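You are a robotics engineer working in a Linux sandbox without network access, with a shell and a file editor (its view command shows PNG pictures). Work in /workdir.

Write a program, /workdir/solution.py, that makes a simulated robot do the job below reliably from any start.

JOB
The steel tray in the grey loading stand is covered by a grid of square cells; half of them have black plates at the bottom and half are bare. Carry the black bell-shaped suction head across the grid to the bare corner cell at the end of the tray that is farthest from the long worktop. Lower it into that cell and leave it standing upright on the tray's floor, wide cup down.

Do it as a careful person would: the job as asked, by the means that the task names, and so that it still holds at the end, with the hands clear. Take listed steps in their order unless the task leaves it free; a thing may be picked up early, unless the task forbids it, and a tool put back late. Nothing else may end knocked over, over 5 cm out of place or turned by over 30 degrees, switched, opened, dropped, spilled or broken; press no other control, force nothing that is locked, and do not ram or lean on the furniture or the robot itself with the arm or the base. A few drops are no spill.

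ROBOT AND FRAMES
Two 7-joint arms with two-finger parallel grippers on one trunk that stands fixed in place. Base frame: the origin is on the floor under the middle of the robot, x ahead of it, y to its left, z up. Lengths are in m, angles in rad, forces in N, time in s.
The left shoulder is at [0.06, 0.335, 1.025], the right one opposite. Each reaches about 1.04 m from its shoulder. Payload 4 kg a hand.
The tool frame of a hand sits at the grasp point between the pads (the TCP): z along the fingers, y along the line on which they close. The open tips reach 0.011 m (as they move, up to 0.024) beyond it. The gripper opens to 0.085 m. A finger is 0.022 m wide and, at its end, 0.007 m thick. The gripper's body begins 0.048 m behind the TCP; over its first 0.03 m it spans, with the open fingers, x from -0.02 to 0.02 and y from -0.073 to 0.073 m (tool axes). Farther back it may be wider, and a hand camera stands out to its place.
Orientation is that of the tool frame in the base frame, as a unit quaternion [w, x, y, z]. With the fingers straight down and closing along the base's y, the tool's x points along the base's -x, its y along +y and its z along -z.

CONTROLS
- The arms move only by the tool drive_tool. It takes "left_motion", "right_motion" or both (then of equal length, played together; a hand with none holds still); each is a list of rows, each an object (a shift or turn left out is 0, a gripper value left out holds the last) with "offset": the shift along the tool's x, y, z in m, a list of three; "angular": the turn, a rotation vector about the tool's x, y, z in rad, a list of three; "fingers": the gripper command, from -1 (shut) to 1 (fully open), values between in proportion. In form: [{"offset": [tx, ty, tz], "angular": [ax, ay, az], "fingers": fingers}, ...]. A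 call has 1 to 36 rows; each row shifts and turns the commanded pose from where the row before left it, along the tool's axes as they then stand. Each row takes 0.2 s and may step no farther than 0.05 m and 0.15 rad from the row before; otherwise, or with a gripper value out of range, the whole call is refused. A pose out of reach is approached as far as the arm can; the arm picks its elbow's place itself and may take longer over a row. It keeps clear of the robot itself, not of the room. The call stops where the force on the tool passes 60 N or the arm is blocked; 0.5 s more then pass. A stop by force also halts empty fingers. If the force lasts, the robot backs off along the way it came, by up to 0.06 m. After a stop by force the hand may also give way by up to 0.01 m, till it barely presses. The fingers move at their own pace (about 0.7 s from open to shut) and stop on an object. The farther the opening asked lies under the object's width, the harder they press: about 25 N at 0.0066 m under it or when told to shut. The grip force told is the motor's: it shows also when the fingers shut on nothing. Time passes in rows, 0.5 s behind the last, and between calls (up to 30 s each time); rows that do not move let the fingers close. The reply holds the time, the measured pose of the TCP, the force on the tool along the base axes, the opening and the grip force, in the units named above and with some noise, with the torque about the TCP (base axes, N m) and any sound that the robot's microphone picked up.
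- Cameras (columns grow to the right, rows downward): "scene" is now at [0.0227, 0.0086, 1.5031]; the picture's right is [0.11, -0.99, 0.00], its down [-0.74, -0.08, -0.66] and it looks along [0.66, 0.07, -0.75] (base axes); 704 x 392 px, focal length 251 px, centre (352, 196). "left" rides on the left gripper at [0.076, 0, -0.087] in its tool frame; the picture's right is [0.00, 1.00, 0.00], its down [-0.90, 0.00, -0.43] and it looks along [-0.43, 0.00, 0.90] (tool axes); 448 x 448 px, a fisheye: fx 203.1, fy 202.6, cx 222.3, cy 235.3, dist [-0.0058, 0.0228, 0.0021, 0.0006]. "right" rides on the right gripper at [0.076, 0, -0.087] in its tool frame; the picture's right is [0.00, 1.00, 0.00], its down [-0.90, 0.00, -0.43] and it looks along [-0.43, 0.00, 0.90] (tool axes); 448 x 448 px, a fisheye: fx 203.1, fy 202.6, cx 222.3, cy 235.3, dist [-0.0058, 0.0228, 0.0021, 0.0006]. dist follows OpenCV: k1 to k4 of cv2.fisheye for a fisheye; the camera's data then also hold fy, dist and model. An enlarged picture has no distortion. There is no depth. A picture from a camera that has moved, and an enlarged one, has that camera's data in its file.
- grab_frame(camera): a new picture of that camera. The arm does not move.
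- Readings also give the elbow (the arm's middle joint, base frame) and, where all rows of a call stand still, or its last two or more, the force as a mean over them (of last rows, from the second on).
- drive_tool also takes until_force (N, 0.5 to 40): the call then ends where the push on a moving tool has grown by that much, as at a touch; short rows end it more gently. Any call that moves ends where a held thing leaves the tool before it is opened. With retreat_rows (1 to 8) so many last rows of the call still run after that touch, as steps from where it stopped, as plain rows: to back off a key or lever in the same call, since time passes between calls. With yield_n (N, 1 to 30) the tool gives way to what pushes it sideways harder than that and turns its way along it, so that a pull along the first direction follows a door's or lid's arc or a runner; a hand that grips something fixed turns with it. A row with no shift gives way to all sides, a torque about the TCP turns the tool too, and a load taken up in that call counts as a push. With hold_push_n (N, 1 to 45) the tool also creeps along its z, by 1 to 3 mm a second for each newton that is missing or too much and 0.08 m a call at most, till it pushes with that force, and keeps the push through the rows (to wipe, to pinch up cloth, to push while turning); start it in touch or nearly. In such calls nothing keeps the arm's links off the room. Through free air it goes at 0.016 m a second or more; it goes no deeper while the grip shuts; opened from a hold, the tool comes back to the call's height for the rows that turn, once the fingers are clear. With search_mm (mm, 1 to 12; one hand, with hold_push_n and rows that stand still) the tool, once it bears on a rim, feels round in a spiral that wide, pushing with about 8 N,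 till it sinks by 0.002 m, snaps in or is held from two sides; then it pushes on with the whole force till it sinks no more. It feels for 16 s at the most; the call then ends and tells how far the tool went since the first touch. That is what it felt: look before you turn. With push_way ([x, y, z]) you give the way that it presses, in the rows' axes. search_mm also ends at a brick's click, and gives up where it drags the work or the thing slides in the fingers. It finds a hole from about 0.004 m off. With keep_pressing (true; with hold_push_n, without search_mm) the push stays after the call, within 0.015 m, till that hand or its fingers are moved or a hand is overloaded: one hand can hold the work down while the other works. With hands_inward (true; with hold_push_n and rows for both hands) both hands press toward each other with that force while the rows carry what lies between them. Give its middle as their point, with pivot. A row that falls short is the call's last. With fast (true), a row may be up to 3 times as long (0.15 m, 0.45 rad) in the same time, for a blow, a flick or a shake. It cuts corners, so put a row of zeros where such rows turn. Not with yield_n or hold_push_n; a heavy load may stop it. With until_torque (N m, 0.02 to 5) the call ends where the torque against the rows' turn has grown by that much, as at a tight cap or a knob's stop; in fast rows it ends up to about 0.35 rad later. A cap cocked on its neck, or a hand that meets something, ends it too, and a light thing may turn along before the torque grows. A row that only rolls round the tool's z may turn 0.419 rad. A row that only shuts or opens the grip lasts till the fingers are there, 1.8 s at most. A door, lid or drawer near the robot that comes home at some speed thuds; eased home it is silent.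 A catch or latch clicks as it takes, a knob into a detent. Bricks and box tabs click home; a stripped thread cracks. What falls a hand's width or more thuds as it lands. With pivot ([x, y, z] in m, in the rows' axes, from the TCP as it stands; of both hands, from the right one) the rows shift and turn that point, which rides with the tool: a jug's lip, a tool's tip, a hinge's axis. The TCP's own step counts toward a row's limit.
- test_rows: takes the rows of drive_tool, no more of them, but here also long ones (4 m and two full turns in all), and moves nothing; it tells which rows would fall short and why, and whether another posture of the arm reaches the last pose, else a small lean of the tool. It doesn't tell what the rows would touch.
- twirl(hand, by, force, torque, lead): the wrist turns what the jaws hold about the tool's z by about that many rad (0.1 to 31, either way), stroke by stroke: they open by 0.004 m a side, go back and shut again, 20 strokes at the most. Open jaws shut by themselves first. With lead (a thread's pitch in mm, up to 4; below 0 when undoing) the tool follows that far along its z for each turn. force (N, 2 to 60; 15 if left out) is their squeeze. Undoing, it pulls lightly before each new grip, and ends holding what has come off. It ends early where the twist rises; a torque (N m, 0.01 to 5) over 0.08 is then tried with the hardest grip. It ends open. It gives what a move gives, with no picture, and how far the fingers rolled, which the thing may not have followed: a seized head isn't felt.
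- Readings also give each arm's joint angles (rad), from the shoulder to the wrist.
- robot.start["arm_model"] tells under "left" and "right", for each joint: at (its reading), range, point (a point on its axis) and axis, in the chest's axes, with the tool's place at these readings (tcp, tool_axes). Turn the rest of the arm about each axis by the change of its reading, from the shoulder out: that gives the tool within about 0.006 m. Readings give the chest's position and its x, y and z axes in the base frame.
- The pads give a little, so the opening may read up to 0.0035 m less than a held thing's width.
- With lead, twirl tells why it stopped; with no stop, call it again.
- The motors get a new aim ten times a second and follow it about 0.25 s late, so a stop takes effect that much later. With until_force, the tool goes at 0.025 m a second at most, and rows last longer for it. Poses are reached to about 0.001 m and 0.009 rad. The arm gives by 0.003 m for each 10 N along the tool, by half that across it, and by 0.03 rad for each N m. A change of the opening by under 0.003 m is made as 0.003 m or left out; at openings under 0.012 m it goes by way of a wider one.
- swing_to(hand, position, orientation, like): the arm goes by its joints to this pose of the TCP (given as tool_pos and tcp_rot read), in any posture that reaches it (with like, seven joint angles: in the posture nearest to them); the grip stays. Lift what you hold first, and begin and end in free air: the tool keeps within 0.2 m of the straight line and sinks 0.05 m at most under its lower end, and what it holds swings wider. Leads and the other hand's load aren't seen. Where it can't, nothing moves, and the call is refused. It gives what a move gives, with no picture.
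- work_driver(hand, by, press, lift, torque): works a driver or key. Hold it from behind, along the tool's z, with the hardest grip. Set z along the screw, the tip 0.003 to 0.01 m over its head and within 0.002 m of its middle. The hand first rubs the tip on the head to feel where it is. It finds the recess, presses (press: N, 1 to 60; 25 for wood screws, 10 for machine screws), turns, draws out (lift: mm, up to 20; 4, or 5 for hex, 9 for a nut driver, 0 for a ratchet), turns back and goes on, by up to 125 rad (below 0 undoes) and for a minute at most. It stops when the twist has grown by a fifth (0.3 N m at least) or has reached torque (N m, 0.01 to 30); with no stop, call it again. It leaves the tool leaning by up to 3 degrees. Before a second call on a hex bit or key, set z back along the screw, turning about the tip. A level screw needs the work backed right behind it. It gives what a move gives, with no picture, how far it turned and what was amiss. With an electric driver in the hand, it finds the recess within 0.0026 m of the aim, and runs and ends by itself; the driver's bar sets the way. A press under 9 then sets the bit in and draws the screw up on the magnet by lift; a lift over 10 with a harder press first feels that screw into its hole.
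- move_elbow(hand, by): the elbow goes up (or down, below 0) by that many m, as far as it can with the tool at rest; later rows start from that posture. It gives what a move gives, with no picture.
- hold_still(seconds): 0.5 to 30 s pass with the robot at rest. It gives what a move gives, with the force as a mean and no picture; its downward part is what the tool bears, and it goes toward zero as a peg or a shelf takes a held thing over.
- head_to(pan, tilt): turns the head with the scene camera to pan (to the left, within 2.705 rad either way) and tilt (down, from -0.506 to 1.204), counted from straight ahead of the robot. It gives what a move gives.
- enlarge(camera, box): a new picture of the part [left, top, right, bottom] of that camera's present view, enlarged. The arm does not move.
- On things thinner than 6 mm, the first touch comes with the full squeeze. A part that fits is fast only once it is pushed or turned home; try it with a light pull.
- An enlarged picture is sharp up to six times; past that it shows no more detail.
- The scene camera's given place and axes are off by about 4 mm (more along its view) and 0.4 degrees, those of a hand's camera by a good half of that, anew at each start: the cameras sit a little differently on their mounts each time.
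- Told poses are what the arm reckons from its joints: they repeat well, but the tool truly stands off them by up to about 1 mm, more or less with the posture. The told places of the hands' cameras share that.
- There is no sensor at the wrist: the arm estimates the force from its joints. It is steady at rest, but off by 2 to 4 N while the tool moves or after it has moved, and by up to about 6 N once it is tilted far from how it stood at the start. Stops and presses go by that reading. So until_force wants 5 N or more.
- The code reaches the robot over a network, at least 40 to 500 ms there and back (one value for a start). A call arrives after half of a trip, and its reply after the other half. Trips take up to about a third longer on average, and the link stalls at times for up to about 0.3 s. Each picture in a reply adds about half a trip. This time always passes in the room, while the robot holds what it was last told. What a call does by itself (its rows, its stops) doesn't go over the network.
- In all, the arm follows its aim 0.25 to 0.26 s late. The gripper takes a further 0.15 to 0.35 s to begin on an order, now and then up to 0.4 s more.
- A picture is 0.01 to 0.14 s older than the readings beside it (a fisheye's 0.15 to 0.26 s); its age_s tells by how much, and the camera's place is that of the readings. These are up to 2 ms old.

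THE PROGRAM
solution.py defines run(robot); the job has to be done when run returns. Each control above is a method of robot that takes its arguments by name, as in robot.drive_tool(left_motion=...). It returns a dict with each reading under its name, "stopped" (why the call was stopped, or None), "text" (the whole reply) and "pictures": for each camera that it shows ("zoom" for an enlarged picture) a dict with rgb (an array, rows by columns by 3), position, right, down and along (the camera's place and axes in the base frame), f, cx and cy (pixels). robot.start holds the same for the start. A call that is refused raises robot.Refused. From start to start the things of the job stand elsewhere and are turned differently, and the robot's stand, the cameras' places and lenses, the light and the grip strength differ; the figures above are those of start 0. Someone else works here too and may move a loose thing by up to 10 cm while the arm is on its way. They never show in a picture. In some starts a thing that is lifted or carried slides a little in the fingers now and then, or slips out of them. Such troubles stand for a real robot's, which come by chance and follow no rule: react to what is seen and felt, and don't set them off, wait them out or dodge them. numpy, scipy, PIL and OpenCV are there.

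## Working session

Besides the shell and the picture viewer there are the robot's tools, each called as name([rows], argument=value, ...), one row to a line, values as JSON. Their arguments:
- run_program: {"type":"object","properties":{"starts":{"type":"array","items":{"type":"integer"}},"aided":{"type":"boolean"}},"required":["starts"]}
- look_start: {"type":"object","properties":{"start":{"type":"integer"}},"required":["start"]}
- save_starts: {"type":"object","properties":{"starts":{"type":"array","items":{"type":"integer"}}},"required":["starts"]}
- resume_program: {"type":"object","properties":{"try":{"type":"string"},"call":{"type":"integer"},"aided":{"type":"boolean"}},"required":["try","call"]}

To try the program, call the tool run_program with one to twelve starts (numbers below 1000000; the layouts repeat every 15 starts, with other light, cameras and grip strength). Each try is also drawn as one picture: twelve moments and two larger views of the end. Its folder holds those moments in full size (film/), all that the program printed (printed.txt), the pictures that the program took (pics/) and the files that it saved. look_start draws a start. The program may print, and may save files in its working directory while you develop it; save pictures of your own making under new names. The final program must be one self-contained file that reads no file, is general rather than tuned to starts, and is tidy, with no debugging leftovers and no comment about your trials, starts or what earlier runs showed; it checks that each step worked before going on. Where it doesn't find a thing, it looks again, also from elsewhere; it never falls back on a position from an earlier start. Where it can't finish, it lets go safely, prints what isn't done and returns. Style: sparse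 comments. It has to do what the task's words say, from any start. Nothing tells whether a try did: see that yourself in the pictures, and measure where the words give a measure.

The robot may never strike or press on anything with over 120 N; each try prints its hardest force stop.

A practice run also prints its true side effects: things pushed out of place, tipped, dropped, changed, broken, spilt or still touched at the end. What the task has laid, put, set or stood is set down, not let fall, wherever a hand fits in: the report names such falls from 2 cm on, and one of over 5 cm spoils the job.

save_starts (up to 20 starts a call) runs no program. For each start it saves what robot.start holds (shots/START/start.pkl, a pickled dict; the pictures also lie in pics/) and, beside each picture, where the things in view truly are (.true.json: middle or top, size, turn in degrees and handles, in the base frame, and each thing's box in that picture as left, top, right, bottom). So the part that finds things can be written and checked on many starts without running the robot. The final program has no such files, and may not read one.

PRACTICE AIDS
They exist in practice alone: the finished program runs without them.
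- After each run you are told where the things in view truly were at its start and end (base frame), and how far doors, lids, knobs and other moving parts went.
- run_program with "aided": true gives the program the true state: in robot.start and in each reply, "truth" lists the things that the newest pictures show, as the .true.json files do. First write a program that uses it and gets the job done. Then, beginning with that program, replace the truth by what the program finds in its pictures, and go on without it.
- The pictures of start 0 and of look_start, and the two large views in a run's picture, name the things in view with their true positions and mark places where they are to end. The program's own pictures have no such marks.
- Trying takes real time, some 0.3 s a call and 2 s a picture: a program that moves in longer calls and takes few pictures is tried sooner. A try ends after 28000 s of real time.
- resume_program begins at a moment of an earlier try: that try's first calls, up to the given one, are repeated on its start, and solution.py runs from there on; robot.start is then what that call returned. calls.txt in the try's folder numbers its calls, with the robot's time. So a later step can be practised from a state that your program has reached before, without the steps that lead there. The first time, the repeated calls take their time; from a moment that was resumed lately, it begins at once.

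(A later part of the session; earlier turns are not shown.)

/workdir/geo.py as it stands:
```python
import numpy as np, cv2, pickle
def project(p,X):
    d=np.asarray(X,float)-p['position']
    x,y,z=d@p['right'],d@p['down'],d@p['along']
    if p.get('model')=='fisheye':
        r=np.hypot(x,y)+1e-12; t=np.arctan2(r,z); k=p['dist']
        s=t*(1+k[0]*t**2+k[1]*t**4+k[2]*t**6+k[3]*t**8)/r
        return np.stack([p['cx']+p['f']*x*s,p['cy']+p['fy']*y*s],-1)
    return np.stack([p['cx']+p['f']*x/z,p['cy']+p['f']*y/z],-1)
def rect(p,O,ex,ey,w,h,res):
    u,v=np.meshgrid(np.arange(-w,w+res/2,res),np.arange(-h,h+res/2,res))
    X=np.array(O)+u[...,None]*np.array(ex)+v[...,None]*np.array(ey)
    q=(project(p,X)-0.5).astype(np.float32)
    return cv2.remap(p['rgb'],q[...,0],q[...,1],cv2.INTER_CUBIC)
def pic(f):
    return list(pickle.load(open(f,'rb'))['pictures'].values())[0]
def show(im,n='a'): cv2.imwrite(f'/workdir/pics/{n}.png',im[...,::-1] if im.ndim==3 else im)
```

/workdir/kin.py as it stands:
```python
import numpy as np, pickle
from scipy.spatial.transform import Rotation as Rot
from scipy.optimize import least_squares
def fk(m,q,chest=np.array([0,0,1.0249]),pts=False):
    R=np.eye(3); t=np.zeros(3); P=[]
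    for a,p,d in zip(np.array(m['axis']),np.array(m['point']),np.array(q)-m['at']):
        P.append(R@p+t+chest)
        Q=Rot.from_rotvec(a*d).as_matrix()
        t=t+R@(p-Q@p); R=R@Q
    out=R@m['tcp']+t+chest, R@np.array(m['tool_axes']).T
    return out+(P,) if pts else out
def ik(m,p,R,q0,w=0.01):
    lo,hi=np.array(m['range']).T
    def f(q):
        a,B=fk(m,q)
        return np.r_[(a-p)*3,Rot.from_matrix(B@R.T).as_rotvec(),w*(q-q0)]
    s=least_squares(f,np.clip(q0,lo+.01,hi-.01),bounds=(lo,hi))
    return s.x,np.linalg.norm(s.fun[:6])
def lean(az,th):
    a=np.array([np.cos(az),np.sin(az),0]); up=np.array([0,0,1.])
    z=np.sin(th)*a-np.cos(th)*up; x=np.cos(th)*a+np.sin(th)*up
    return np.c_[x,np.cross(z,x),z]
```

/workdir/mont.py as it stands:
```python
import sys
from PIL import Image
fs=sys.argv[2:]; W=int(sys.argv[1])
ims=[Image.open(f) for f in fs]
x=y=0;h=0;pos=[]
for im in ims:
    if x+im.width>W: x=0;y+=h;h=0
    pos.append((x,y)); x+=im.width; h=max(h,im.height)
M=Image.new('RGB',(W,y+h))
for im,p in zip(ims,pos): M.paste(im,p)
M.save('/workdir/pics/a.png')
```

```bash
cd /workdir/runs; for s in 0 2 3 4 5 6 7 8 10 11; do echo "== $s"; grep '>>' 006_start$s/log.txt | sed 's/array//; s/[][(),>]//g; s/None//; s/  */ /g' | awk -v s=$s '{k=$6" "int($9*500); if(k!=p||$1=="in"||$1=="open")print; p=k}' | head -$([ $s = 0 -o $s = 8 -o $s = 7 -o $s = 3 ] && echo 7 || echo 12) | tail -n +3 | cut -c1-190; done
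```

```text
== 0
 at 15.1 0.677 0.285 0.89 0 0.0053 -0.0004 -0.039 0.3 1.0 -0.2 0.0852 0.2 
 lift 20.5 0.674 0.287 0.89 0 0.003 0.0015 -0.0587 -0.9 0.2 -0.7 0.0444 1.6 stopped in row 1 left hand: the held thing left the tool; the commanded pose is now the measured one 
 carry 26.1 0.674 0.287 0.89 0 -0.0632 0.3272 -0.0603 -0.9 -0.7 -0.5 0.0 17.8 
 carry 27.8 0.674 0.287 0.89 0 -0.0856 0.435 -0.0598 -0.5 0.7 -0.7 0.0 18.4 
 over 29.0 0.674 0.287 0.89 0 -0.0861 0.4365 -0.0239 -0.1 0.1 0.7 0.0 18.4 
== 2
 at 17.8 0.513 0.197 0.89 0 0.0064 0.0013 -0.0386 -2.0 1.7 1.7 0.0853 0.1 
 lift 21.4 0.513 0.197 0.911 1 0.0052 0.0023 -0.0392 -1.4 1.3 -0.7 0.0564 22.1 
 carry 22.9 0.559 0.109 0.91 0 0.0058 -0.0003 -0.0392 -1.1 1.7 1.8 0.0564 21.6 
 carry 25.8 0.649 -0.065 0.909 2 0.0059 -0.0028 -0.0403 -0.5 1.2 0.2 0.056 20.5 
 over 28.3 0.693 -0.153 0.873 3 0.0046 -0.0037 -0.0413 -1.3 2.3 1.6 0.056 20.8 
 over 29.1 0.694 -0.152 0.873 2 0.0041 -0.0039 -0.041 -1.2 1.8 0.8 0.056 21.0 
 in 31.0 0.694 -0.153 0.869 3 0.0043 -0.0041 -0.0404 -0.6 1.8 2.6 0.056 21.2 stopped in row 6 left hand: the force on the tool changed by as much as was asked; the commanded pose now lies on
 open 32.2 0.688 -0.158 0.825 0 -0.0016 -0.009 -0.0841 -0.5 1.9 2.1 0.0685 0.0 
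 up 33.2 0.688 -0.158 0.825 0 -0.0004 -0.0088 -0.1196 -1.4 0.9 0.2 0.0685 0.0 
== 3
 at 22.8 0.518 0.16 0.89 0 0.0054 0.0007 -0.0397 1.5 0.2 -0.8 0.0851 0.1 
 shut 25.0 0.518 0.16 0.89 0 0.0057 0.0013 -0.04 0.8 0.5 -1.6 0.0563 20.4 
 lift 28.0 0.517 0.16 0.91 1 0.0047 0.0013 -0.0397 -0.5 0.7 -2.8 0.0563 21.0 
 carry 29.8 0.599 0.028 0.848 135 0.0424 -0.0532 -0.1014 1.6 2.8 -1.7 0.0171 2.0 stopped in row 3 left hand: the held thing left the tool; the commanded pose is now the measured one 
 carry 34.6 0.599 0.028 0.848 135 -0.0897 0.1777 -0.1027 -0.7 2.1 -2.6 0.0 16.8 
== 4
 at 17.1 0.542 0.149 0.89 0 0.0055 0.0006 -0.0398 0.6 1.3 0.0 0.0851 0.0 
 lift 21.6 0.544 0.149 0.911 2 0.0072 0.001 -0.0408 0.4 2.1 -1.2 0.0559 22.0 
 carry 23.7 0.599 0.073 0.911 2 0.0067 -0.0001 -0.0397 2.7 0.6 -0.6 0.0559 21.4 
 carry 25.1 0.655 -0.004 0.91 2 0.0064 -0.0028 -0.0401 0.7 0.2 -1.3 0.0559 21.8 
 carry 26.7 0.709 -0.078 0.907 1 0.0061 -0.0033 -0.0407 -0.4 1.5 -1.5 0.0559 22.0 
 carry 28.2 0.764 -0.154 0.91 2 0.004 -0.0051 -0.0402 0.1 0.5 -1.8 0.0559 21.9 
 in 32.5 0.765 -0.154 0.869 2 0.0047 -0.0048 -0.0405 1.0 1.7 -1.2 0.0559 22.1 stopped in row 5 left hand: the force on the tool changed by as much as was asked; the commanded pose now lies o
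 open 33.6 0.762 -0.156 0.825 0 0.0017 -0.0068 -0.0845 1.4 1.4 -1.0 0.0683 0.1 
 up 35.4 0.763 -0.156 0.825 1 0.0031 -0.0078 -0.1196 0.0 1.8 0.2 0.0683 0.0 
== 5
 at 15.2 0.741 0.358 0.89 0 0.0043 -0.0082 -0.0392 0.9 -0.3 -2.0 0.0853 0.1 
 shut 17.3 0.741 0.359 0.89 1 0.0055 -0.0001 -0.0422 -1.7 -7.0 3.2 0.0561 25.3 
 carry 25.8 0.756 0.104 0.901 5 0.008 -0.0031 -0.0486 -0.6 -2.9 -2.9 0.0527 22.6 
 carry 28.4 0.762 -0.026 0.899 7 0.008 -0.0057 -0.0502 1.0 -2.1 -3.4 0.0515 25.5 
 carry 30.5 0.77 -0.156 0.825 0 0.0108 -0.0067 -0.122 1.1 0.7 -0.1 0.0112 2.3 stopped in row 5 left hand: the held thing left the tool; the commanded pose is now the measured one 
 over 31.8 0.77 -0.156 0.825 0 0.0101 -0.007 -0.0889 0.0 -1.5 -0.8 0.0 16.7 
 in 37.3 0.77 -0.156 0.825 0 0.0099 -0.0064 -0.0582 -0.4 -0.8 1.5 0.0 16.2 stopped in row 15 left hand: the force on the tool changed by as much as was asked; the commanded pose now lies on 
 open 39.0 0.77 -0.156 0.825 0 0.0102 -0.0059 -0.0568 0.5 -0.5 -1.4 0.0685 0.0 
 up 40.6 0.77 -0.156 0.825 0 0.0098 -0.0073 -0.1193 0.3 -0.9 -3.8 0.0685 0.0 
== 6
 at 14.0 0.671 0.291 0.89 0 0.0058 0. -0.04 -0.3 0.7 1.4 0.0851 0.1 
 shut 16.0 0.671 0.291 0.89 0 0.0057 -0.0002 -0.0396 0.1 -0.1 1.9 0.0562 40.0 
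 lift 17.3 0.671 0.291 0.89 0 0.0057 0.0003 -0.04 1.4 -0.2 -4.5 0.0562 39.4 
 lift 18.3 0.675 0.292 0.912 0 0.0082 -0.0003 -0.0422 0.3 0.9 -2.3 0.0551 36.6 
 carry 20.0 0.687 0.17 0.906 0 0.0082 -0.0024 -0.0418 -0.2 -0.1 -0.2 0.0551 34.4 
 carry 21.8 0.703 0.05 0.908 0 0.0077 -0.003 -0.042 -0.3 0.4 0.9 0.0551 34.3 
 carry 23.8 0.716 -0.071 0.905 2 0.0072 -0.0055 -0.0444 -0.6 0.6 -0.3 0.0544 38.7 
 carry 25.4 0.732 -0.191 0.906 1 0.0071 -0.0064 -0.0437 -0.2 0.3 0.3 0.0544 38.6 
 over 26.6 0.73 -0.19 0.871 2 0.0061 -0.0061 -0.044 0.1 -0.1 0.8 0.0544 39.1 
 over 27.5 0.731 -0.192 0.871 2 0.0067 -0.0063 -0.0434 -0.1 0.0 1.8 0.0544 39.3 
== 7
 at 14.2 0.694 0.261 0.89 0 0.0051 -0.0006 -0.0389 0.6 -0.5 -0.9 0.0852 0.1 
 lift 17.9 0.692 0.261 0.91 1 0.0041 -0.0007 -0.0396 1.1 -1.9 -3.8 0.0564 20.5 
 carry 19.6 0.733 0.201 0.862 79 0.0363 0.0374 -0.0874 0.5 -2.5 -2.0 0.0 17.3 stopped in row 4 left hand: the held thing left the tool; the commanded pose is now the measured one 
 carry 22.6 0.733 0.201 0.862 79 0.0175 0.2734 -0.0881 0.5 -0.8 -0.3 0.0 17.1 
 carry 24.1 0.733 0.201 0.862 79 0.0088 0.3848 -0.0872 1.1 -1.4 -0.5 0.0 17.0 
== 8
 at 17.4 0.423 0.018 0.89 0 0.003 -0.0278 -0.0439 -0.4 1.0 6.4 0.0861 0.6 
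 shut 19.4 0.423 0.019 0.89 1 0.0098 -0.0118 -0.0545 -10.9 -13.7 22.8 0.0315 29.8 
 lift 20.9 0.426 0.016 0.891 2 0.0121 -0.0189 -0.0546 -1.1 4.8 3.2 0.0213 0.0 stopped in row 1 left hand: the arm was blocked; the commanded pose is now the measured one 
 lift 21.7 0.426 0.013 0.89 1 0.0068 -0.0325 -0.0586 -1.0 -0.4 -1.8 0.0 24.6 stopped in row 1 left hand: the held thing left the tool; the commanded pose is now the measured one 
 over 28.2 0.426 0.013 0.89 1 -0.2977 0.1974 -0.0245 -0.9 0.5 -0.6 0.0 24.5 
== 10
 at 12.9 0.703 0.284 0.89 0 0.0058 -0.0013 -0.0399 -1.3 0.5 -1.8 0.0853 0.2 
 lift 16.5 0.703 0.284 0.89 1 0.0053 -0.0007 -0.0401 -1.7 0.3 -7.7 0.0563 40.6 
 lift 17.5 0.702 0.285 0.891 1 0.006 -0.0001 -0.0393 3.7 -0.2 -29.5 0.0563 40.6 
 carry 19.1 0.714 0.165 0.934 4 0.0079 -0.0021 -0.0389 -0.2 2.3 -2.9 0.0563 40.4 
 carry 20.8 0.716 0.046 0.909 2 0.0061 -0.0029 -0.0398 -0.3 2.3 -3.4 0.0563 41.0 
 carry 23.1 0.723 -0.071 0.91 2 0.0061 -0.0043 -0.0402 -0.8 3.0 -3.1 0.0563 40.2 
 carry 25.0 0.73 -0.189 0.91 2 0.0052 -0.0053 -0.0396 -0.5 2.6 -2.7 0.0563 40.8 
 over 28.1 0.729 -0.19 0.875 2 0.0051 -0.0054 -0.04 0.5 1.0 -2.1 0.0563 40.3 
 in 30.5 0.729 -0.19 0.869 2 0.0046 -0.005 -0.0394 0.5 2.8 -0.7 0.0563 40.5 stopped in row 5 left hand: the force on the tool changed by as much as was asked; the commanded pose now lies on 
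 open 31.9 0.726 -0.188 0.825 0 0.0017 -0.0029 -0.0834 0.5 2.3 -1.1 0.0684 0.1 
== 11
 at 15.8 0.653 0.157 0.89 0 0.0051 -0.0017 -0.0398 3.6 -1.2 1.6 0.0853 0.0 
 shut 18.0 0.653 0.156 0.89 0 0.0053 -0.0031 -0.0404 3.7 0.0 3.0 0.0561 21.8 
 lift 19.6 0.653 0.156 0.892 1 0.0054 -0.0027 -0.0399 3.5 -1.0 -0.5 0.0561 21.9 
 lift 20.7 0.653 0.156 0.91 1 0.0052 -0.0027 -0.0406 2.7 0.2 -1.3 0.0561 21.8 
 carry 22.3 0.681 0.06 0.909 0 0.0051 -0.0035 -0.0403 0.6 -0.7 0.0 0.0561 21.9 
 carry 24.0 0.708 -0.035 0.909 1 0.0042 -0.0041 -0.0403 2.5 0.6 -0.7 0.0561 22.0 
 carry 25.6 0.736 -0.129 0.91 1 0.0043 -0.0041 -0.0399 1.5 0.0 0.7 0.0561 22.0 
 over 28.7 0.763 -0.224 0.874 0 0.0041 -0.0042 -0.0401 1.5 -1.1 -0.1 0.0561 21.8 
 over 29.7 0.764 -0.224 0.875 1 0.0033 -0.0046 -0.0402 1.2 -2.0 -0.3 0.0561 21.3 
 in 32.0 0.764 -0.224 0.87 1 0.0035 -0.0047 -0.0402 1.9 -0.9 3.1 0.0561 21.5 stopped in row 5 left hand: the force on the tool changed by as much as was asked; the commanded pose now lies on
```

```bash
cd /workdir/runs; for s in 0 4 7 10 9 14 5; do echo "== $s"; grep '>>' 006_start$s/log.txt | sed 's/array//; s/[][(),>]//g; s/None//; s/  */ /g' | sed -n $([ $s = 9 -o $s = 14 -o $s = 5 ] && echo 1,3p || echo 3,6p) | cut -c1-120; done
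```

```text
== 0
 at 15.1 0.677 0.285 0.89 0 0.0053 -0.0004 -0.039 0.3 1.0 -0.2 0.0852 0.2 
 shut 17.3 0.676 0.285 0.89 0 0.0046 -0.001 -0.0392 -0.9 -0.3 0.5 0.0564 24.5 
 lift 18.8 0.677 0.284 0.894 0 0.0056 -0.0011 -0.0391 -1.0 1.1 -1.5 0.0564 24.1 
 lift 20.5 0.674 0.287 0.89 0 0.003 0.0015 -0.0587 -0.9 0.2 -0.7 0.0444 1.6 stopped in row 1 left hand: the held thing l
== 4
 at 17.1 0.542 0.149 0.89 0 0.0055 0.0006 -0.0398 0.6 1.3 0.0 0.0851 0.0 
 shut 19.1 0.542 0.149 0.89 0 0.0057 0.001 -0.0397 2.2 1.3 0.1 0.0564 22.5 
 lift 20.0 0.542 0.149 0.89 0 0.0053 0.0011 -0.0399 0.1 1.3 -5.4 0.0564 23.2 
 lift 21.6 0.544 0.149 0.911 2 0.0072 0.001 -0.0408 0.4 2.1 -1.2 0.0559 22.0 
== 7
 at 14.2 0.694 0.261 0.89 0 0.0051 -0.0006 -0.0389 0.6 -0.5 -0.9 0.0852 0.1 
 shut 16.1 0.694 0.261 0.89 0 0.0051 -0.0009 -0.0394 0.5 0.2 -1.5 0.0564 20.9 
 lift 17.1 0.694 0.261 0.894 0 0.0048 -0.0007 -0.0395 1.1 -0.4 -3.8 0.0564 20.4 
 lift 17.9 0.692 0.261 0.91 1 0.0041 -0.0007 -0.0396 1.1 -1.9 -3.8 0.0564 20.5 
== 10
 at 12.9 0.703 0.284 0.89 0 0.0058 -0.0013 -0.0399 -1.3 0.5 -1.8 0.0853 0.2 
 shut 15.0 0.703 0.284 0.89 0 0.0064 -0.0011 -0.0397 -1.3 1.0 -2.1 0.0563 40.5 
 lift 16.5 0.703 0.284 0.89 1 0.0053 -0.0007 -0.0401 -1.7 0.3 -7.7 0.0563 40.6 
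 lift 17.5 0.702 0.285 0.891 1 0.006 -0.0001 -0.0393 3.7 -0.2 -29.5 0.0563 40.6 
== 9
 above 12.1 0.619 0.282 0.89 0 0.006 -0.0003 -0.1193 0.1 0.7 1.0 0.0852 0.0 
 near 13.2 0.632 0.297 0.89 0 0.0179 0.0147 -0.0796 0.1 2.4 -0.7 0.0852 0.0 
 at 14.2 0.678 0.347 0.89 0 0.0643 0.0649 -0.0401 1.6 0.7 -0.4 0.0852 0.0 
== 14
 above 18.1 0.466 0.117 0.89 0 0.0051 0.0007 -0.1199 1.7 2.0 -0.7 0.0851 0.1 
 near 19.7 0.429 0.093 0.89 0 -0.0316 -0.0226 -0.0789 2.1 1.9 -0.5 0.0851 0.0 
 at 20.9 0.421 0.088 0.89 0 -0.0386 -0.0289 -0.0387 1.8 0.9 -0.4 0.0851 0.0 
== 5
 above 11.9 0.742 0.366 0.89 0 0.0059 -0.0003 -0.119 0.1 -1.8 -1.3 0.0853 0.1 
 near 13.7 0.741 0.361 0.89 0 0.0039 -0.0037 -0.0803 -0.2 -1.1 -1.5 0.0853 0.2 
 at 15.2 0.741 0.358 0.89 0 0.0043 -0.0082 -0.0392 0.9 -0.3 -2.0 0.0853 0.1 
```

```bash
cd /workdir; grep -h -o 'stopped in row.*' runs/006_start*/log.txt | sed 's/row [0-9]*//' | sort | uniq -c
cat > xl.py <<'E'
import sys, cv2
def quat(Rm):
    x,y,z,w=Rot.from_matrix(Rm).as_quat(); return [w,x,y,z]
def mat(q): return Rot.from_quat([q[1],q[2],q[3],q[0]]).as_matrix()
UP=np.array([0,0,1.])
def hdir(az): return np.array([np.cos(az),np.sin(az),0])
class X:
    def __init__(s,robot):
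        s.r=robot; s.last=dict(robot.start); s.M=robot.start.get('arm_model')
        s.cmd={h:s.pose(h) for h in('left','right')}; s.n=0
        sys.stdout=open('log.txt','w',buffering=1); np.set_printoptions(precision=4,suppress=True,linewidth=200)
    def pose(s,h): return np.array(s.last[h+'_tool_pos']),mat(s.last[h+'_tcp_rot'])
    def T(s,n='suction head'): return {t['name']:t for t in s.last['truth']}.get(n)
    def goal(s):
        G=np.array(s.T('first outer open grid cell')['top']); k=0.05/2**.5
        G[:2]=np.array([0.7637,-0.1530])+k*np.round((G[:2]-[0.7637,-0.1530])/k); return G
    def drive(s,h,rows,**k):
        s.last.update(s.r.drive_tool(**{h+'_motion':rows},**k))
        if s.last['stopped']: s.cmd[h]=s.pose(h)
    def mv(s,h,p,R=None,step=0.03,fingers=None,still=0,**k):
        p0,R0=s.cmd[h]; p=np.array(p,float); R=R0 if R is None else R
        rv=Rot.from_matrix(R0.T@R).as_rotvec()
        n=int(max(1,np.ceil(np.linalg.norm(p-p0)/step),np.ceil(np.linalg.norm(rv)/0.12)))
        rows=[dict(offset=((R0@Rot.from_rotvec(rv*i/n).as_matrix()).T@(p-p0)/n).tolist(),angular=(rv/n).tolist()) for i in range(n)]+[dict(offset=[0,0,0])]*still
        if fingers is not None: rows[0]['fingers']=fingers
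        s.cmd[h]=(p,R); s.drive(h,rows,**k)
    def grip(s,h,w): s.drive(h,[dict(fingers=float(np.clip(w/0.0425-1,-1,1)))])
    def swing(s,h,p,R,q0=None):
        q0=np.array([0,0.8,-0.3,1.0,0,0.8,0]) if q0 is None else np.array(q0)
        q,e=ik(s.M[h],np.array(p),R,q0)
        s.last.update(s.r.swing_to(hand=h,position=list(map(float,p)),orientation=quat(R),like=q.tolist())); s.cmd[h]=(np.array(p),R)
        print('swing',h,q,e,s.pose(h)[0]-p,s.last['stopped'])
    def look(s,c,name=None):
        rep=s.r.grab_frame(camera=c); s.last.update(rep)
        if name: pickle.dump(s.last,open(name+'.pkl','wb'))
        return rep['pictures'][c]
    def zoom(s,c,P,half,name=None,pic=None):
        pic=pic or s.look(c,name and name+'_w'); u,v=project(pic,P)
        rep=s.r.enlarge(camera=c,box=[int(u-half),int(v-half),int(u+half),int(v+half)]); s.last.update(rep)
        if name: pickle.dump(s.last,open(name+'.pkl','wb'))
    def wait(s,t): s.last.update(s.r.hold_still(seconds=t))
    def log(s,tag,h='left'):
        t=s.T(); p,R=s.pose(h); b=s.T('vent button'); L=s.last
        print(tag,L['time_s'],t and ('z',t['centre'][2],'tilt',t['tilt']),t and np.round(1e3*(np.array(t['centre'])-p),1),'e',np.round(1e3*(p-s.cmd[h][0]),1),'F',L[h+'_contact_force'],L[h+'_gripper_width'],L[h+'_grasp_force'],b and b['now'],(L['stopped'] or '')[:60],[l for l in L['text'].split('\n') if 'sound' in l] or '')
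E
cat > mk.sh <<'E'
cat geo.py kin.py xl.py $1 > solution.py
E
cat > e1.py <<'E'
def run(robot):
    x=X(robot); G=x.goal(); H=np.array(x.T()['centre']); L='left'
    x.swing('right',G+[-0.17,-0.17,0.15],lean(np.radians(45),np.radians(65)))
    th=np.radians(40); az=np.arctan2(H[1]-0.335,H[0]-0.06)+np.radians(0 if H[0]>0.6 else 35)
    Rp=lean(az,th)
    x.swing(L,H+[0,0,0.15],Rp); x.mv(L,H+[0,0,0.07]); x.wait(3); x.look(L)
    H=np.array(x.T()['centre']); P=H+[0,0,0.024]+0.002*Rp[:,2]
    x.mv(L,P+[0,0,0.045]); x.mv(L,P); x.log('at')
    x.grip(L,0.062); x.log('pre'); x.grip(L,0); x.log('shut')
    x.mv(L,P+[0,0,0.004]); x.log('lift')
    x.mv(L,P+[0,0,0.015]); x.log('lift')
    Q1=np.r_[G[:2],P[2]+0.015]; P1=P+[0,0,0.015]; az2=np.radians(-45)
    for f in np.arange(1,9)/8:
        x.mv(L,P1+(Q1-P1)*f,lean(az+(az2-az)*f,th)); x.log('carry')
        if x.last['left_gripper_width']<0.05: x.look(L); return
    for i in range(6): x.wait(2); x.log('wait')
    x.mv(L,Q1+[0,0,0.07]); x.log('up')
    x.zoom('right',np.array(x.T()['centre']),45,'side')
    x.mv(L,Q1+[0,0,-0.02]); x.log('dn')
    x.zoom('right',np.array(x.T()['centre']),60,'side2')
E
sh mk.sh e1.py
```

```text
      1 stopped in  (left hand): the arm was blocked; the commanded pose is now the measured one []
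      6 stopped in  (left hand): the force on the tool changed by as much as was asked; the commanded pose now lies on the row's line, as far along as the tool got []
      6 stopped in  (left hand): the held thing left the tool; the commanded pose is now the measured one []
```

run_program(starts=[0,3,5,6,7,10], aided=true)

```text
start 0: the program ran to its end; ended at 33 s after 15 calls; force stops 0; side effects: suction head vent is still touched; picture: runs/007_start0/film.png
truly, at the start (base frame, m): suction head middle [0.677, 0.285, 0.89], turned 73.0 degrees; first outer open grid cell top [0.764, -0.153, 0.795], turned 135.0 degrees; loading stand middle [0.782, 0.001, 0.43], turned 135.0 degrees; disc deburrer plug middle [0.321, 0.467, 0.912], turned 135.0 degrees; black nest plate middle [0.697, 0.009, 0.8], turned 135.0 degrees; disc deburrer cord middle [0.357, 0.524, 0.896]
truly, at the end (base frame, m): suction head middle [0.707, 0.173, 0.869], turned 66.0 degrees; first outer open grid cell top [0.764, -0.153, 0.795], turned 135.0 degrees; loading stand middle [0.782, 0.001, 0.43], turned 135.0 degrees; black nest plate middle [0.837, 0.148, 0.8], turned 135.0 degrees; steel cell grid middle [0.813, 0.033, 0.817], turned 135.0 degrees; black nest plate middle [0.697, 0.009, 0.8], turned 135.0 degrees; sliding carrier plate middle [0.832, 0.045, 0.826], slid to 0.0 (shut 0.0, open 0.24); steel parts tray middle [0.814, 0.034, 0.812], turned 135.0 degrees; square cover plate middle [0.704, 0.537, 0.871], turned 136.0 degrees
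truly, parts that move: sliding carrier plate slides from 0 (shut) to 240 (open) mm: 0 at the start, 0 to 0 on the way, 0 at the end; vent button slides from 0 (shut) to 3 (open) mm: -0 at the start, -0 to -0 on the way, -0 at the end

start 3: the program ran to its end; ended at 70 s after 31 calls; force stops 0; side effects: suction head is still touched; picture: runs/007_start3/film.png
truly, at the start (base frame, m): suction head middle [0.518, 0.16, 0.89], turned -33.0 degrees; first outer open grid cell top [0.693, -0.153, 0.795], turned 135.0 degrees; loading stand middle [0.711, 0.001, 0.43], turned 135.0 degrees; disc deburrer plug middle [0.25, 0.467, 0.912], turned 135.0 degrees
truly, at the end (base frame, m): suction head middle [0.693, -0.151, 0.88], turned -90.0 degrees; first outer open grid cell top [0.693, -0.153, 0.795], turned 135.0 degrees; loading stand middle [0.711, 0.001, 0.43], turned 135.0 degrees; vent button middle [0.69, -0.153, 0.913], slid to -0.0 (shut 0.0, open 0.003); steel cell grid middle [0.742, 0.033, 0.817], turned 135.0 degrees; black nest plate middle [0.626, 0.009, 0.8], turned 135.0 degrees; steel parts tray middle [0.743, 0.034, 0.812], turned 135.0 degrees; sliding carrier plate middle [0.761, 0.045, 0.826], slid to 0.0 (shut 0.0, open 0.24); black nest plate middle [0.766, 0.148, 0.8], turned 135.0 degrees; aluminium blank middle [1.078, -0.212, 0.903], turned 135.0 degrees; aluminium blank middle [1.126, -0.164, 0.903], turned 135.0 degrees; aluminium blank middle [1.124, -0.258, 0.903], turned 135.0 degrees
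truly, parts that move: sliding carrier plate slides from 0 (shut) to 240 (open) mm: 0 at the start, 0 to 0 on the way, 0 at the end; vent button slides from 0 (shut) to 3 (open) mm: -0 at the start, -0 to -0 on the way, -0 at the end

start 5: the program ran to its end; ended at 67 s after 31 calls; force stops 0; side effects: suction head is still touched; picture: runs/007_start5/film.png
truly, at the start (base frame, m): suction head middle [0.742, 0.366, 0.89], turned -16.0 degrees; first outer open grid cell top [0.764, -0.153, 0.795], turned 135.0 degrees; loading stand middle [0.782, 0.001, 0.43], turned 135.0 degrees; disc deburrer plug middle [0.321, 0.467, 0.912], turned 135.0 degrees; disc deburrer cord middle [0.357, 0.524, 0.896]; abrasive disc middle [0.245, 0.599, 0.961], turned to 0.0 degrees (shut 0.0, open 360.0); machined bush middle [0.49, 0.642, 0.902], turned 135.0 degrees; square cover plate middle [0.697, 0.544, 0.871], turned 136.0 degrees; square cover plate middle [0.622, 0.617, 0.871], turned 131.0 degrees; finished part carrier middle [0.467, 0.665, 0.876], turned 135.0 degrees; red-ringed short bush middle [0.444, 0.688, 0.902], turned 135.0 degrees; machined bush middle [0.537, 0.689, 0.902], turned 135.0 degrees
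truly, at the end (base frame, m): suction head middle [0.764, -0.152, 0.885], turned -63.0 degrees; first outer open grid cell top [0.764, -0.153, 0.795], turned 135.0 degrees; loading stand middle [0.782, 0.001, 0.43], turned 135.0 degrees; vent button middle [0.763, -0.152, 0.917], slid to -0.0 (shut 0.0, open 0.003); steel cell grid middle [0.813, 0.033, 0.817], turned 135.0 degrees; black nest plate middle [0.697, 0.009, 0.8], turned 135.0 degrees; steel parts tray middle [0.814, 0.034, 0.812], turned 135.0 degrees; sliding carrier plate middle [0.832, 0.045, 0.826], slid to 0.0 (shut 0.0, open 0.24); black nest plate middle [0.837, 0.148, 0.8], turned 135.0 degrees; aluminium blank middle [1.149, -0.212, 0.903], turned 135.0 degrees; aluminium blank middle [1.197, -0.164, 0.903], turned 135.0 degrees; aluminium blank middle [1.195, -0.258, 0.903], turned 135.0 degrees
truly, parts that move: abrasive disc turns from 0 (shut) to 360 (open) degrees: 0 at the start, 0 to 0 on the way, 0 at the end; sliding carrier plate slides from 0 (shut) to 240 (open) mm: 0 at the start, 0 to 0 on the way, 0 at the end; vent button slides from 0 (shut) to 3 (open) mm: -0 at the start, -0 to -0 on the way, -0 at the end

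start 6: the program ran to its end; ended at 61 s after 31 calls; force stops 0; side effects: suction head is still touched; picture: runs/007_start6/film.png
truly, at the start (base frame, m): suction head middle [0.671, 0.291, 0.89], turned 14.0 degrees; first outer open grid cell top [0.728, -0.188, 0.795], turned 135.0 degrees; loading stand middle [0.746, -0.034, 0.43], turned 135.0 degrees; vent button middle [0.671, 0.291, 0.922], slid to -0.0 (shut 0.0, open 0.003); disc deburrer plug middle [0.286, 0.431, 0.912], turned 135.0 degrees; disc deburrer cord middle [0.321, 0.489, 0.896]; black nest plate middle [0.662, -0.026, 0.8], turned 135.0 degrees
truly, at the end (base frame, m): suction head middle [0.728, -0.188, 0.875], turned -27.0 degrees; first outer open grid cell top [0.728, -0.188, 0.795], turned 135.0 degrees; loading stand middle [0.746, -0.034, 0.43], turned 135.0 degrees; vent button middle [0.729, -0.189, 0.907], slid to -0.0 (shut 0.0, open 0.003); steel cell grid middle [0.777, -0.003, 0.817], turned 135.0 degrees; black nest plate middle [0.662, -0.026, 0.8], turned 135.0 degrees; steel parts tray middle [0.778, -0.001, 0.812], turned 135.0 degrees; sliding carrier plate middle [0.796, 0.01, 0.826], slid to 0.0 (shut 0.0, open 0.24); black nest plate middle [0.801, 0.113, 0.8], turned 135.0 degrees; aluminium blank middle [1.114, -0.247, 0.903], turned 135.0 degrees; aluminium blank middle [1.161, -0.2, 0.903], turned 135.0 degrees; aluminium blank middle [1.16, -0.293, 0.903], turned 135.0 degrees
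truly, parts that move: vent button slides from 0 (shut) to 3 (open) mm: -0 at the start, -0 to -0 on the way, -0 at the end; sliding carrier plate slides from 0 (shut) to 240 (open) mm: 0 at the start, 0 to 0 on the way, 0 at the end

start 7: the program ran to its end; ended at 58 s after 31 calls; force stops 0; side effects: none; picture: runs/007_start7/film.png
truly, at the start (base frame, m): suction head middle [0.694, 0.261, 0.89], turned -38.0 degrees; first outer open grid cell top [0.728, -0.188, 0.795], turned 135.0 degrees; loading stand middle [0.746, -0.034, 0.43], turned 135.0 degrees; disc deburrer plug middle [0.286, 0.431, 0.912], turned 135.0 degrees; disc deburrer cord middle [0.321, 0.489, 0.896]; black nest plate middle [0.662, -0.026, 0.8], turned 135.0 degrees; abrasive disc middle [0.21, 0.564, 0.961], turned to 0.0 degrees (shut 0.0, open 360.0)
truly, at the end (base frame, m): suction head middle [0.725, -0.19, 0.825], turned -76.0 degrees; first outer open grid cell top [0.728, -0.188, 0.795], turned 135.0 degrees; loading stand middle [0.746, -0.034, 0.43], turned 135.0 degrees; vent button middle [0.725, -0.19, 0.857], slid to -0.0 (shut 0.0, open 0.003); steel cell grid middle [0.777, -0.003, 0.817], turned 135.0 degrees; black nest plate middle [0.662, -0.026, 0.8], turned 135.0 degrees; steel parts tray middle [0.778, -0.001, 0.812], turned 135.0 degrees; sliding carrier plate middle [0.796, 0.01, 0.826], slid to 0.0 (shut 0.0, open 0.24); black nest plate middle [0.801, 0.113, 0.8], turned 135.0 degrees; aluminium blank middle [1.114, -0.247, 0.903], turned 135.0 degrees; aluminium blank middle [1.161, -0.2, 0.903], turned 135.0 degrees; aluminium blank middle [1.16, -0.293, 0.903], turned 135.0 degrees
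truly, parts that move: abrasive disc turns from 0 (shut) to 360 (open) degrees: 0 at the start, 0 to 0 on the way, 0 at the end; sliding carrier plate slides from 0 (shut) to 240 (open) mm: 0 at the start, 0 to 0 on the way, 0 at the end; vent button slides from 0 (shut) to 3 (open) mm: -0 at the start, -0 to -0 on the way, -0 at the end

start 10: the program ran to its end; ended at 59 s after 31 calls; force stops 0; side effects: suction head is still touched; picture: runs/007_start10/film.png
truly, at the start (base frame, m): suction head middle [0.703, 0.284, 0.89], turned -96.0 degrees; first outer open grid cell top [0.728, -0.188, 0.795], turned 135.0 degrees; loading stand middle [0.746, -0.034, 0.43], turned 135.0 degrees; abrasive disc middle [0.21, 0.564, 0.961], turned to 0.0 degrees (shut 0.0, open 360.0); disc deburrer cord middle [0.321, 0.489, 0.896]; disc deburrer plug middle [0.286, 0.431, 0.912], turned 135.0 degrees; red-ringed short bush middle [0.408, 0.652, 0.902], turned 135.0 degrees; machined bush middle [0.454, 0.606, 0.902], turned 135.0 degrees; finished part carrier middle [0.431, 0.629, 0.876], turned 135.0 degrees; machined bush middle [0.456, 0.7, 0.902], turned 135.0 degrees; machined bush middle [0.502, 0.654, 0.902], turned 135.0 degrees; parts scale middle [0.339, 0.82, 0.879], turned 135.0 degrees; reject bin middle [0.057, 0.778, 0.915], turned 135.0 degrees; parts scale tare button middle [0.361, 0.92, 0.889], slid to -0.0 (shut 0.0, open 0.002); lid middle [0.219, 0.955, 0.933], turned 135.0 degrees; sample tin middle [0.219, 0.955, 0.9], turned 135.0 degrees
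truly, at the end (base frame, m): suction head middle [0.727, -0.188, 0.885], turned -137.0 degrees; first outer open grid cell top [0.728, -0.188, 0.795], turned 135.0 degrees; loading stand middle [0.746, -0.034, 0.43], turned 135.0 degrees; vent button middle [0.727, -0.188, 0.917], slid to -0.0 (shut 0.0, open 0.003); steel cell grid middle [0.777, -0.003, 0.817], turned 135.0 degrees; black nest plate middle [0.662, -0.026, 0.8], turned 135.0 degrees; steel parts tray middle [0.778, -0.001, 0.812], turned 135.0 degrees; sliding carrier plate middle [0.796, 0.01, 0.826], slid to 0.0 (shut 0.0, open 0.24); black nest plate middle [0.801, 0.113, 0.8], turned 135.0 degrees; aluminium blank middle [1.114, -0.247, 0.903], turned 135.0 degrees; aluminium blank middle [1.161, -0.2, 0.903], turned 135.0 degrees; aluminium blank middle [1.16, -0.293, 0.903], turned 135.0 degrees
truly, parts that move: abrasive disc turns from 0 (shut) to 360 (open) degrees: 0 at the start, 0 to 0 on the way, 0 at the end; parts scale tare button slides from 0 (shut) to 2 (open) mm: -0 at the start, -0 to -0 on the way, -0 at the end; sliding carrier plate slides from 0 (shut) to 240 (open) mm: 0 at the start, 0 to 0 on the way, 0 at the end; vent button slides from 0 (shut) to 3 (open) mm: -0 at the start, -0 to -0 on the way, -0 at the end
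```

```bash
cd /workdir/runs; for s in 0 3 5 6 7 10; do echo "== $s"; grep -v swing 007_start$s/log.txt | sed "s/[][(),>']//g; s/  */ /g" | awk '{k=int($9+.5); if(k-p>1||p-k>1||NR<6||NF>22){print;p=k}}' | cut -c1-170 | tail -n +3; done
```

```text
== 0
shut 26.4 z 0.89 tilt 0 -1.1 -0.1 -23. e -0.2 0.2 0.5 F 0.1 0.1 0.1 0.0564 25.2 -0.0 
lift 27.4 z 0.89 tilt 0 -1.1 -0.1 -23.3 e -0.2 0.2 -3.2 F 1.5 -0.2 -6.8 0.0564 24.9 -0.0 
lift 28.5 z 0.891 tilt 1 -1. 0. -22.5 e -1.3 0.1 -14. F 3.3 -0.7 -22.8 0.0564 24.4 -0.0 
carry 31.1 z 0.887 tilt 5 -2.4 1.2 -41.1 e 0.8 0.4 0.6 F -1.1 -0.3 -0.8 0.0564 1.1 -0.0 
carry 32.0 z 0.869 tilt 18 6.5 4.2 -58.8 e 0. 0. 0. F -0.7 0.5 0.6 0.0 12.9 -0.0 stopped in row 1 left hand: the held thing left the tool; 
== 3
shut 32.1 z 0.89 tilt 0 -0.8 0.9 -23. e -0.4 -0.2 0.5 F 1.9 0.5 -1.1 0.056 20.3 -0.0 
lift 33.2 z 0.893 tilt 0 -1.5 0.4 -23.1 e 0.3 0.3 -0.4 F 0.8 0.6 -1.9 0.056 20.4 -0.0 
lift 34.4 z 0.905 tilt 0 -1.1 0.4 -22.7 e -0.1 0.3 0.2 F 2.2 0.7 -2.8 0.056 20.4 -0.0 
carry 37.2 z 0.903 tilt 3 -1.1 1.3 -24.6 e 0.4 0.7 0.1 F 1.1 0.9 -2.2 0.056 20.7 -0.0 
dn 68.1 z 0.88 tilt 7 0.6 2.5 -26.6 e -0.6 -0.5 -0.9 F 0.8 0.8 -4.2 0.0556 19.8 -0.0 
== 5
shut 26.0 z 0.89 tilt 0 -0.9 -0.5 -23. e -0.4 -0.6 0.5 F -0.3 -0.9 -1.1 0.0564 25.4 -0.0 
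lift 27.1 z 0.89 tilt 0 -1. 0.4 -23.3 e -0.3 -0.5 -3.2 F 0.1 -1.4 -6.8 0.0564 25.4 -0.0 
lift 28.2 z 0.891 tilt 0 -0.5 0.2 -22.6 e -0.8 -0.3 -13.9 F 2.1 -1.5 -24.0 0.0564 26.1 -0.0 
== 6
shut 24.8 z 0.89 tilt 0 -0.6 0.3 -22.9 e -0.7 -0.2 0.4 F -0.3 -2.5 1.9 0.0562 39.5 -0.0 
lift 25.8 z 0.89 tilt 0 -0.8 0.5 -23.2 e -0.5 -0.4 -3.3 F -1.0 -1.3 -3.4 0.0562 39.4 -0.0 
lift 26.7 z 0.891 tilt 1 -0.8 0.2 -22.7 e -1.5 -0.1 -13.8 F 3.4 -1.5 -20.2 0.0562 39.3 -0.0 
carry 28.8 z 0.894 tilt 3 -1.6 0.4 -32.4 e 0.3 0.6 -1.1 F -0.2 -0.6 0.5 0.057 40.1 -0.0 
== 7
shut 26.5 z 0.89 tilt 0 -1.3 -0.6 -23. e 0. 0.7 0.5 F -0.2 -1.0 -1.7 0.0559 21.0 -0.0 
lift 27.4 z 0.89 tilt 0 -1.3 -0.6 -23.2 e 0. 0.7 -3.3 F 0.8 -1.0 -6.6 0.0559 20.7 -0.0 
lift 28.2 z 0.891 tilt 1 -1. -0.8 -22.9 e -1.3 0.9 -13.6 F 3.8 -1.0 -20.3 0.0559 20.2 -0.0 
carry 30.1 z 0.888 tilt 32 3.7 5.2 -41.9 e 0.9 -2. 2.4 F 2.5 -2.9 -0.1 0.054 21.0 -0.0 
up 56.0 z 0.825 tilt 0 -3.3 -1.8 -172.8 e 0. 0. 0. F 0.6 -1.8 -1.5 0.0163 2.0 -0.0 stopped in row 3 left hand: the held thing left the tool; 
dn 57.7 z 0.825 tilt 0 -3.5 -1.3 -83. e 0.2 -0.3 0.5 F -0.8 -0.8 -1.6 0.0 17.1 -0.0 
== 10
shut 24.7 z 0.89 tilt 0 -1.1 -0.4 -22.9 e -0.2 0.5 0.4 F -1.7 2.5 -2.8 0.0563 40.8 -0.0 
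lift 25.7 z 0.894 tilt 0 -1. -0.3 -22.5 e -0.3 0.4 0. F -0.7 2.3 -3.6 0.0563 40.5 -0.0 
lift 26.7 z 0.905 tilt 0 -1.2 0.6 -23.2 e -0.1 0.5 0.7 F -1.6 1.1 -3.9 0.0563 40.7 -0.0 
```

```bash
cd /workdir/runs; python3 /workdir/mont.py 1344 $(ls 007_start10/pics/*.png | tail -3) $(ls 007_start5/pics/*.png | tail -3); grep swing 007_start10/log.txt; grep -v swing 007_start3/log.txt | cut -c1-75
```

```text
swing right [-1.4232  1.2721 -1.4134  2.0652  0.5612  0.2432  0.8811] 0.00034489414430810626 [-0.0004  0.0004 -0.0001] None
swing left [-0.0293  0.4025 -0.1341  1.6182  0.1202  0.428  -0.0872] 0.00022031872705104765 [-0.0004  0.0004 -0.0003] None
at 28.5 ('z', 0.89, 'tilt', 0) [ -0.9  -0.3 -22.2] e [-0.3 -0.  -0.3] F [1.
pre 30.0 ('z', 0.89, 'tilt', 0) [ -0.9  -0.5 -22.5] e [-0.3  0.2  0. ] F [1
shut 32.1 ('z', 0.89, 'tilt', 0) [ -0.8   0.9 -23. ] e [-0.4 -0.2  0.5] F [
lift 33.2 ('z', 0.893, 'tilt', 0) [ -1.5   0.4 -23.1] e [ 0.3  0.3 -0.4] F 
lift 34.4 ('z', 0.905, 'tilt', 0) [ -1.1   0.4 -22.7] e [-0.1  0.3  0.2] F 
carry 35.7 ('z', 0.905, 'tilt', 0) [ -1.2   0.  -22.6] e [ 0.2 -0.1  0.1] F
carry 37.2 ('z', 0.903, 'tilt', 3) [ -1.1   1.3 -24.6] e [0.4 0.7 0.1] F [1
carry 38.5 ('z', 0.902, 'tilt', 3) [ -0.8   1.6 -25.2] e [ 0.4  0.6 -0.3] F
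carry 40.2 ('z', 0.902, 'tilt', 4) [ -0.3   1.9 -25.5] e [0.2 0.4 0. ] F [1
carry 41.5 ('z', 0.902, 'tilt', 3) [ -0.6   1.3 -25.2] e [-0.2  1.2 -0.3] F
carry 43.1 ('z', 0.903, 'tilt', 3) [ -0.2   2.  -24.8] e [-0.4 -0.3  0.3] F
carry 44.4 ('z', 0.903, 'tilt', 3) [ -0.9   1.4 -25. ] e [0.6 0.4 0.5] F [-
carry 45.8 ('z', 0.902, 'tilt', 3) [ -0.1   1.6 -25.5] e [ 0.1 -0.6  0. ] F
wait 48.7 ('z', 0.902, 'tilt', 3) [  0.3   1.2 -25.4] e [-0.3 -0.2 -0.1] F 
wait 51.7 ('z', 0.902, 'tilt', 3) [  0.3   1.2 -25.4] e [-0.3 -0.2 -0.1] F 
wait 54.6 ('z', 0.902, 'tilt', 3) [  0.3   1.2 -25.4] e [-0.3 -0.2 -0.1] F 
wait 57.6 ('z', 0.902, 'tilt', 3) [  0.3   1.2 -25.4] e [-0.3 -0.2 -0.1] F 
wait 60.5 ('z', 0.902, 'tilt', 3) [  0.3   1.2 -25.4] e [-0.3 -0.2 -0.1] F 
wait 63.5 ('z', 0.902, 'tilt', 3) [  0.3   1.2 -25.4] e [-0.3 -0.2 -0.1] F 
up 65.1 ('z', 0.972, 'tilt', 3) [ -0.9   1.3 -25.2] e [-0.1 -0.3 -0.3] F [0
dn 68.1 ('z', 0.88, 'tilt', 7) [  0.6   2.5 -26.6] e [-0.6 -0.5 -0.9] F [0.
```

View /workdir/pics/a.png

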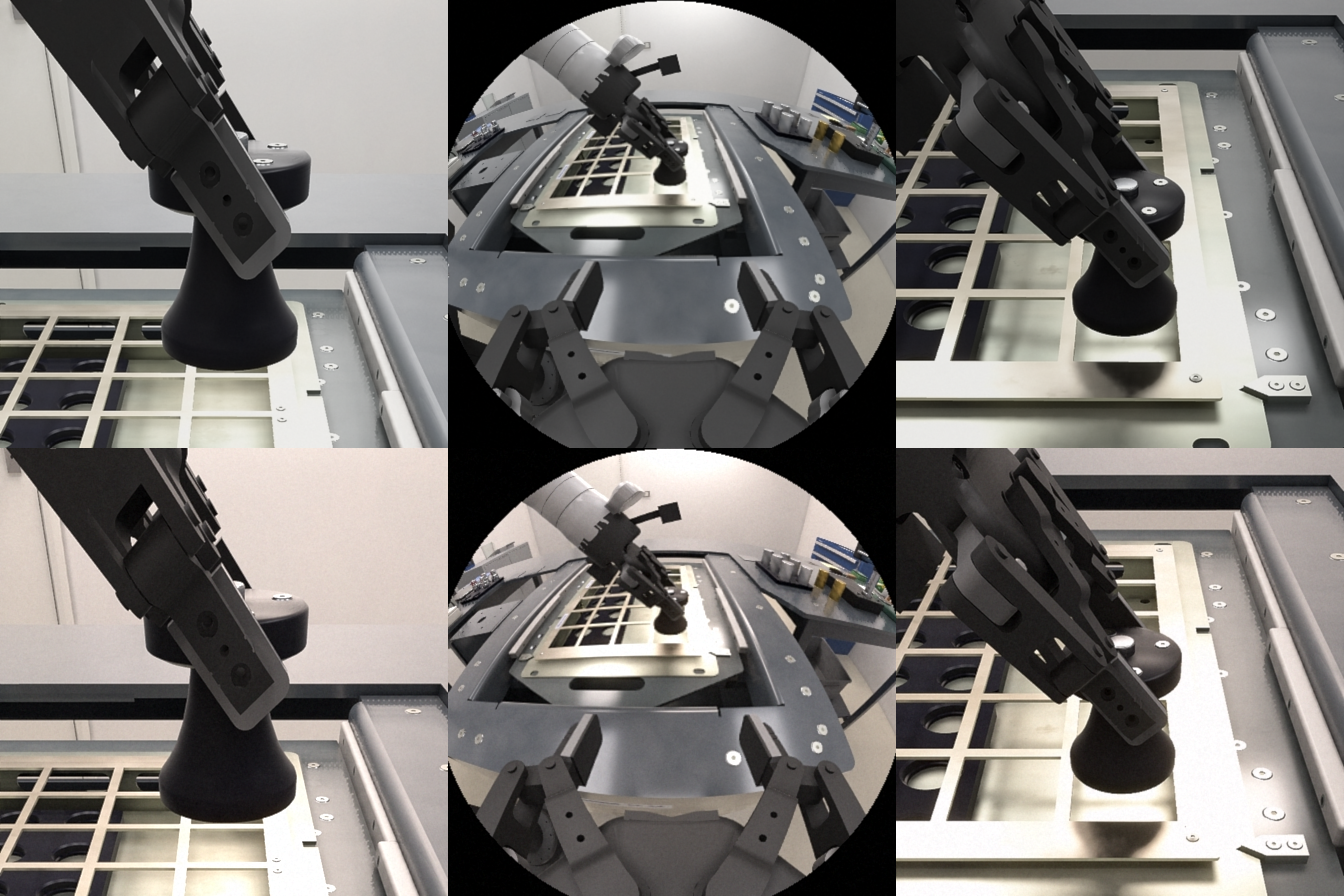

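```bash
cd /workdir; cat > e2.py <<'E'
def run(robot):
    x=X(robot); G=x.goal(); H=np.array(x.T()['centre']); L='left'
    x.mv('right',[0.4,-0.4,1.12])
    th=np.radians(12); az=np.arctan2(H[1]-0.335,H[0]-0.06)
    Rp=lean(az,th); U=hdir(np.pi/4)
    def tcp(H): return H+[0,0,0.03-0.0105]-0.020*Rp[:,2]
    x.swing(L,H+[0,0,0.15],Rp); x.mv(L,H+[0,0,0.07]); x.wait(3); x.look(L)
    def pick(pre,light):
        H=np.array(x.T()['centre']); P=tcp(H)
        x.mv(L,P+[0,0,0.025]); x.mv(L,P); 
        x.grip(L,pre); x.log('pre'); x.grip(L,light); x.log('light')
        x.mv(L,P+[0,0,0.003],step=0.002); x.log('lift')
        x.grip(L,0); x.log('shut')
        return H,P,x.T()['centre'][2]>0.8912
    def vent():
        H=np.array(x.T()['centre']); P=tcp(H)
        x.mv(L,P); x.grip(L,0.075); x.mv(L,P+[0,0,0.035]); x.grip(L,0)
        B=H+[0,0,0.035]-0.024*Rp[:,2]
        x.mv(L,B+[0,0,0.006])
        for d in (0.002,0,-0.002,-0.003,-0.004): x.mv(L,B+[0,0,d]); x.log('vent%g'%d)
        x.mv(L,B+[0,0,0.015]); x.grip(L,0.075)
    for pre,light in ((0.059,0.0555),(0.075,0.055),(0.059,0.054)):
        H,P,ok=pick(pre,light)
        if not ok:
            print('STUCK'); x.wait(20); x.log('waited'); vent(); continue
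        x.mv(L,P+[0,0,0.015]); d=U*(-0.2 if (H-G)@U>0.12 else 0.2)
        for f in (0.5,1,0.5,0):
            x.mv(L,P+[0,0,0.015]+d*f,step=0.02); x.log('carry')
            if x.last['left_gripper_width']<0.05: print('LOST'); x.look(L); return
        dz=x.T()['centre'][2]-0.89
        x.mv(L,x.cmd[L][0]-[0,0,dz-0.002]); x.grip(L,0.075); x.log('put')
    H,P,ok=pick(0.059,0.0555); x.mv(L,P-[0,0,0.002]); x.log('push'); x.mv(L,P+[0,0,0.003]); x.log('pull'); x.wait(25); x.log('waited'); vent(); print('FREE',pick(0.059,0.0555)[2])
E
sh mk.sh e2.py
```

```text
(no output)
```

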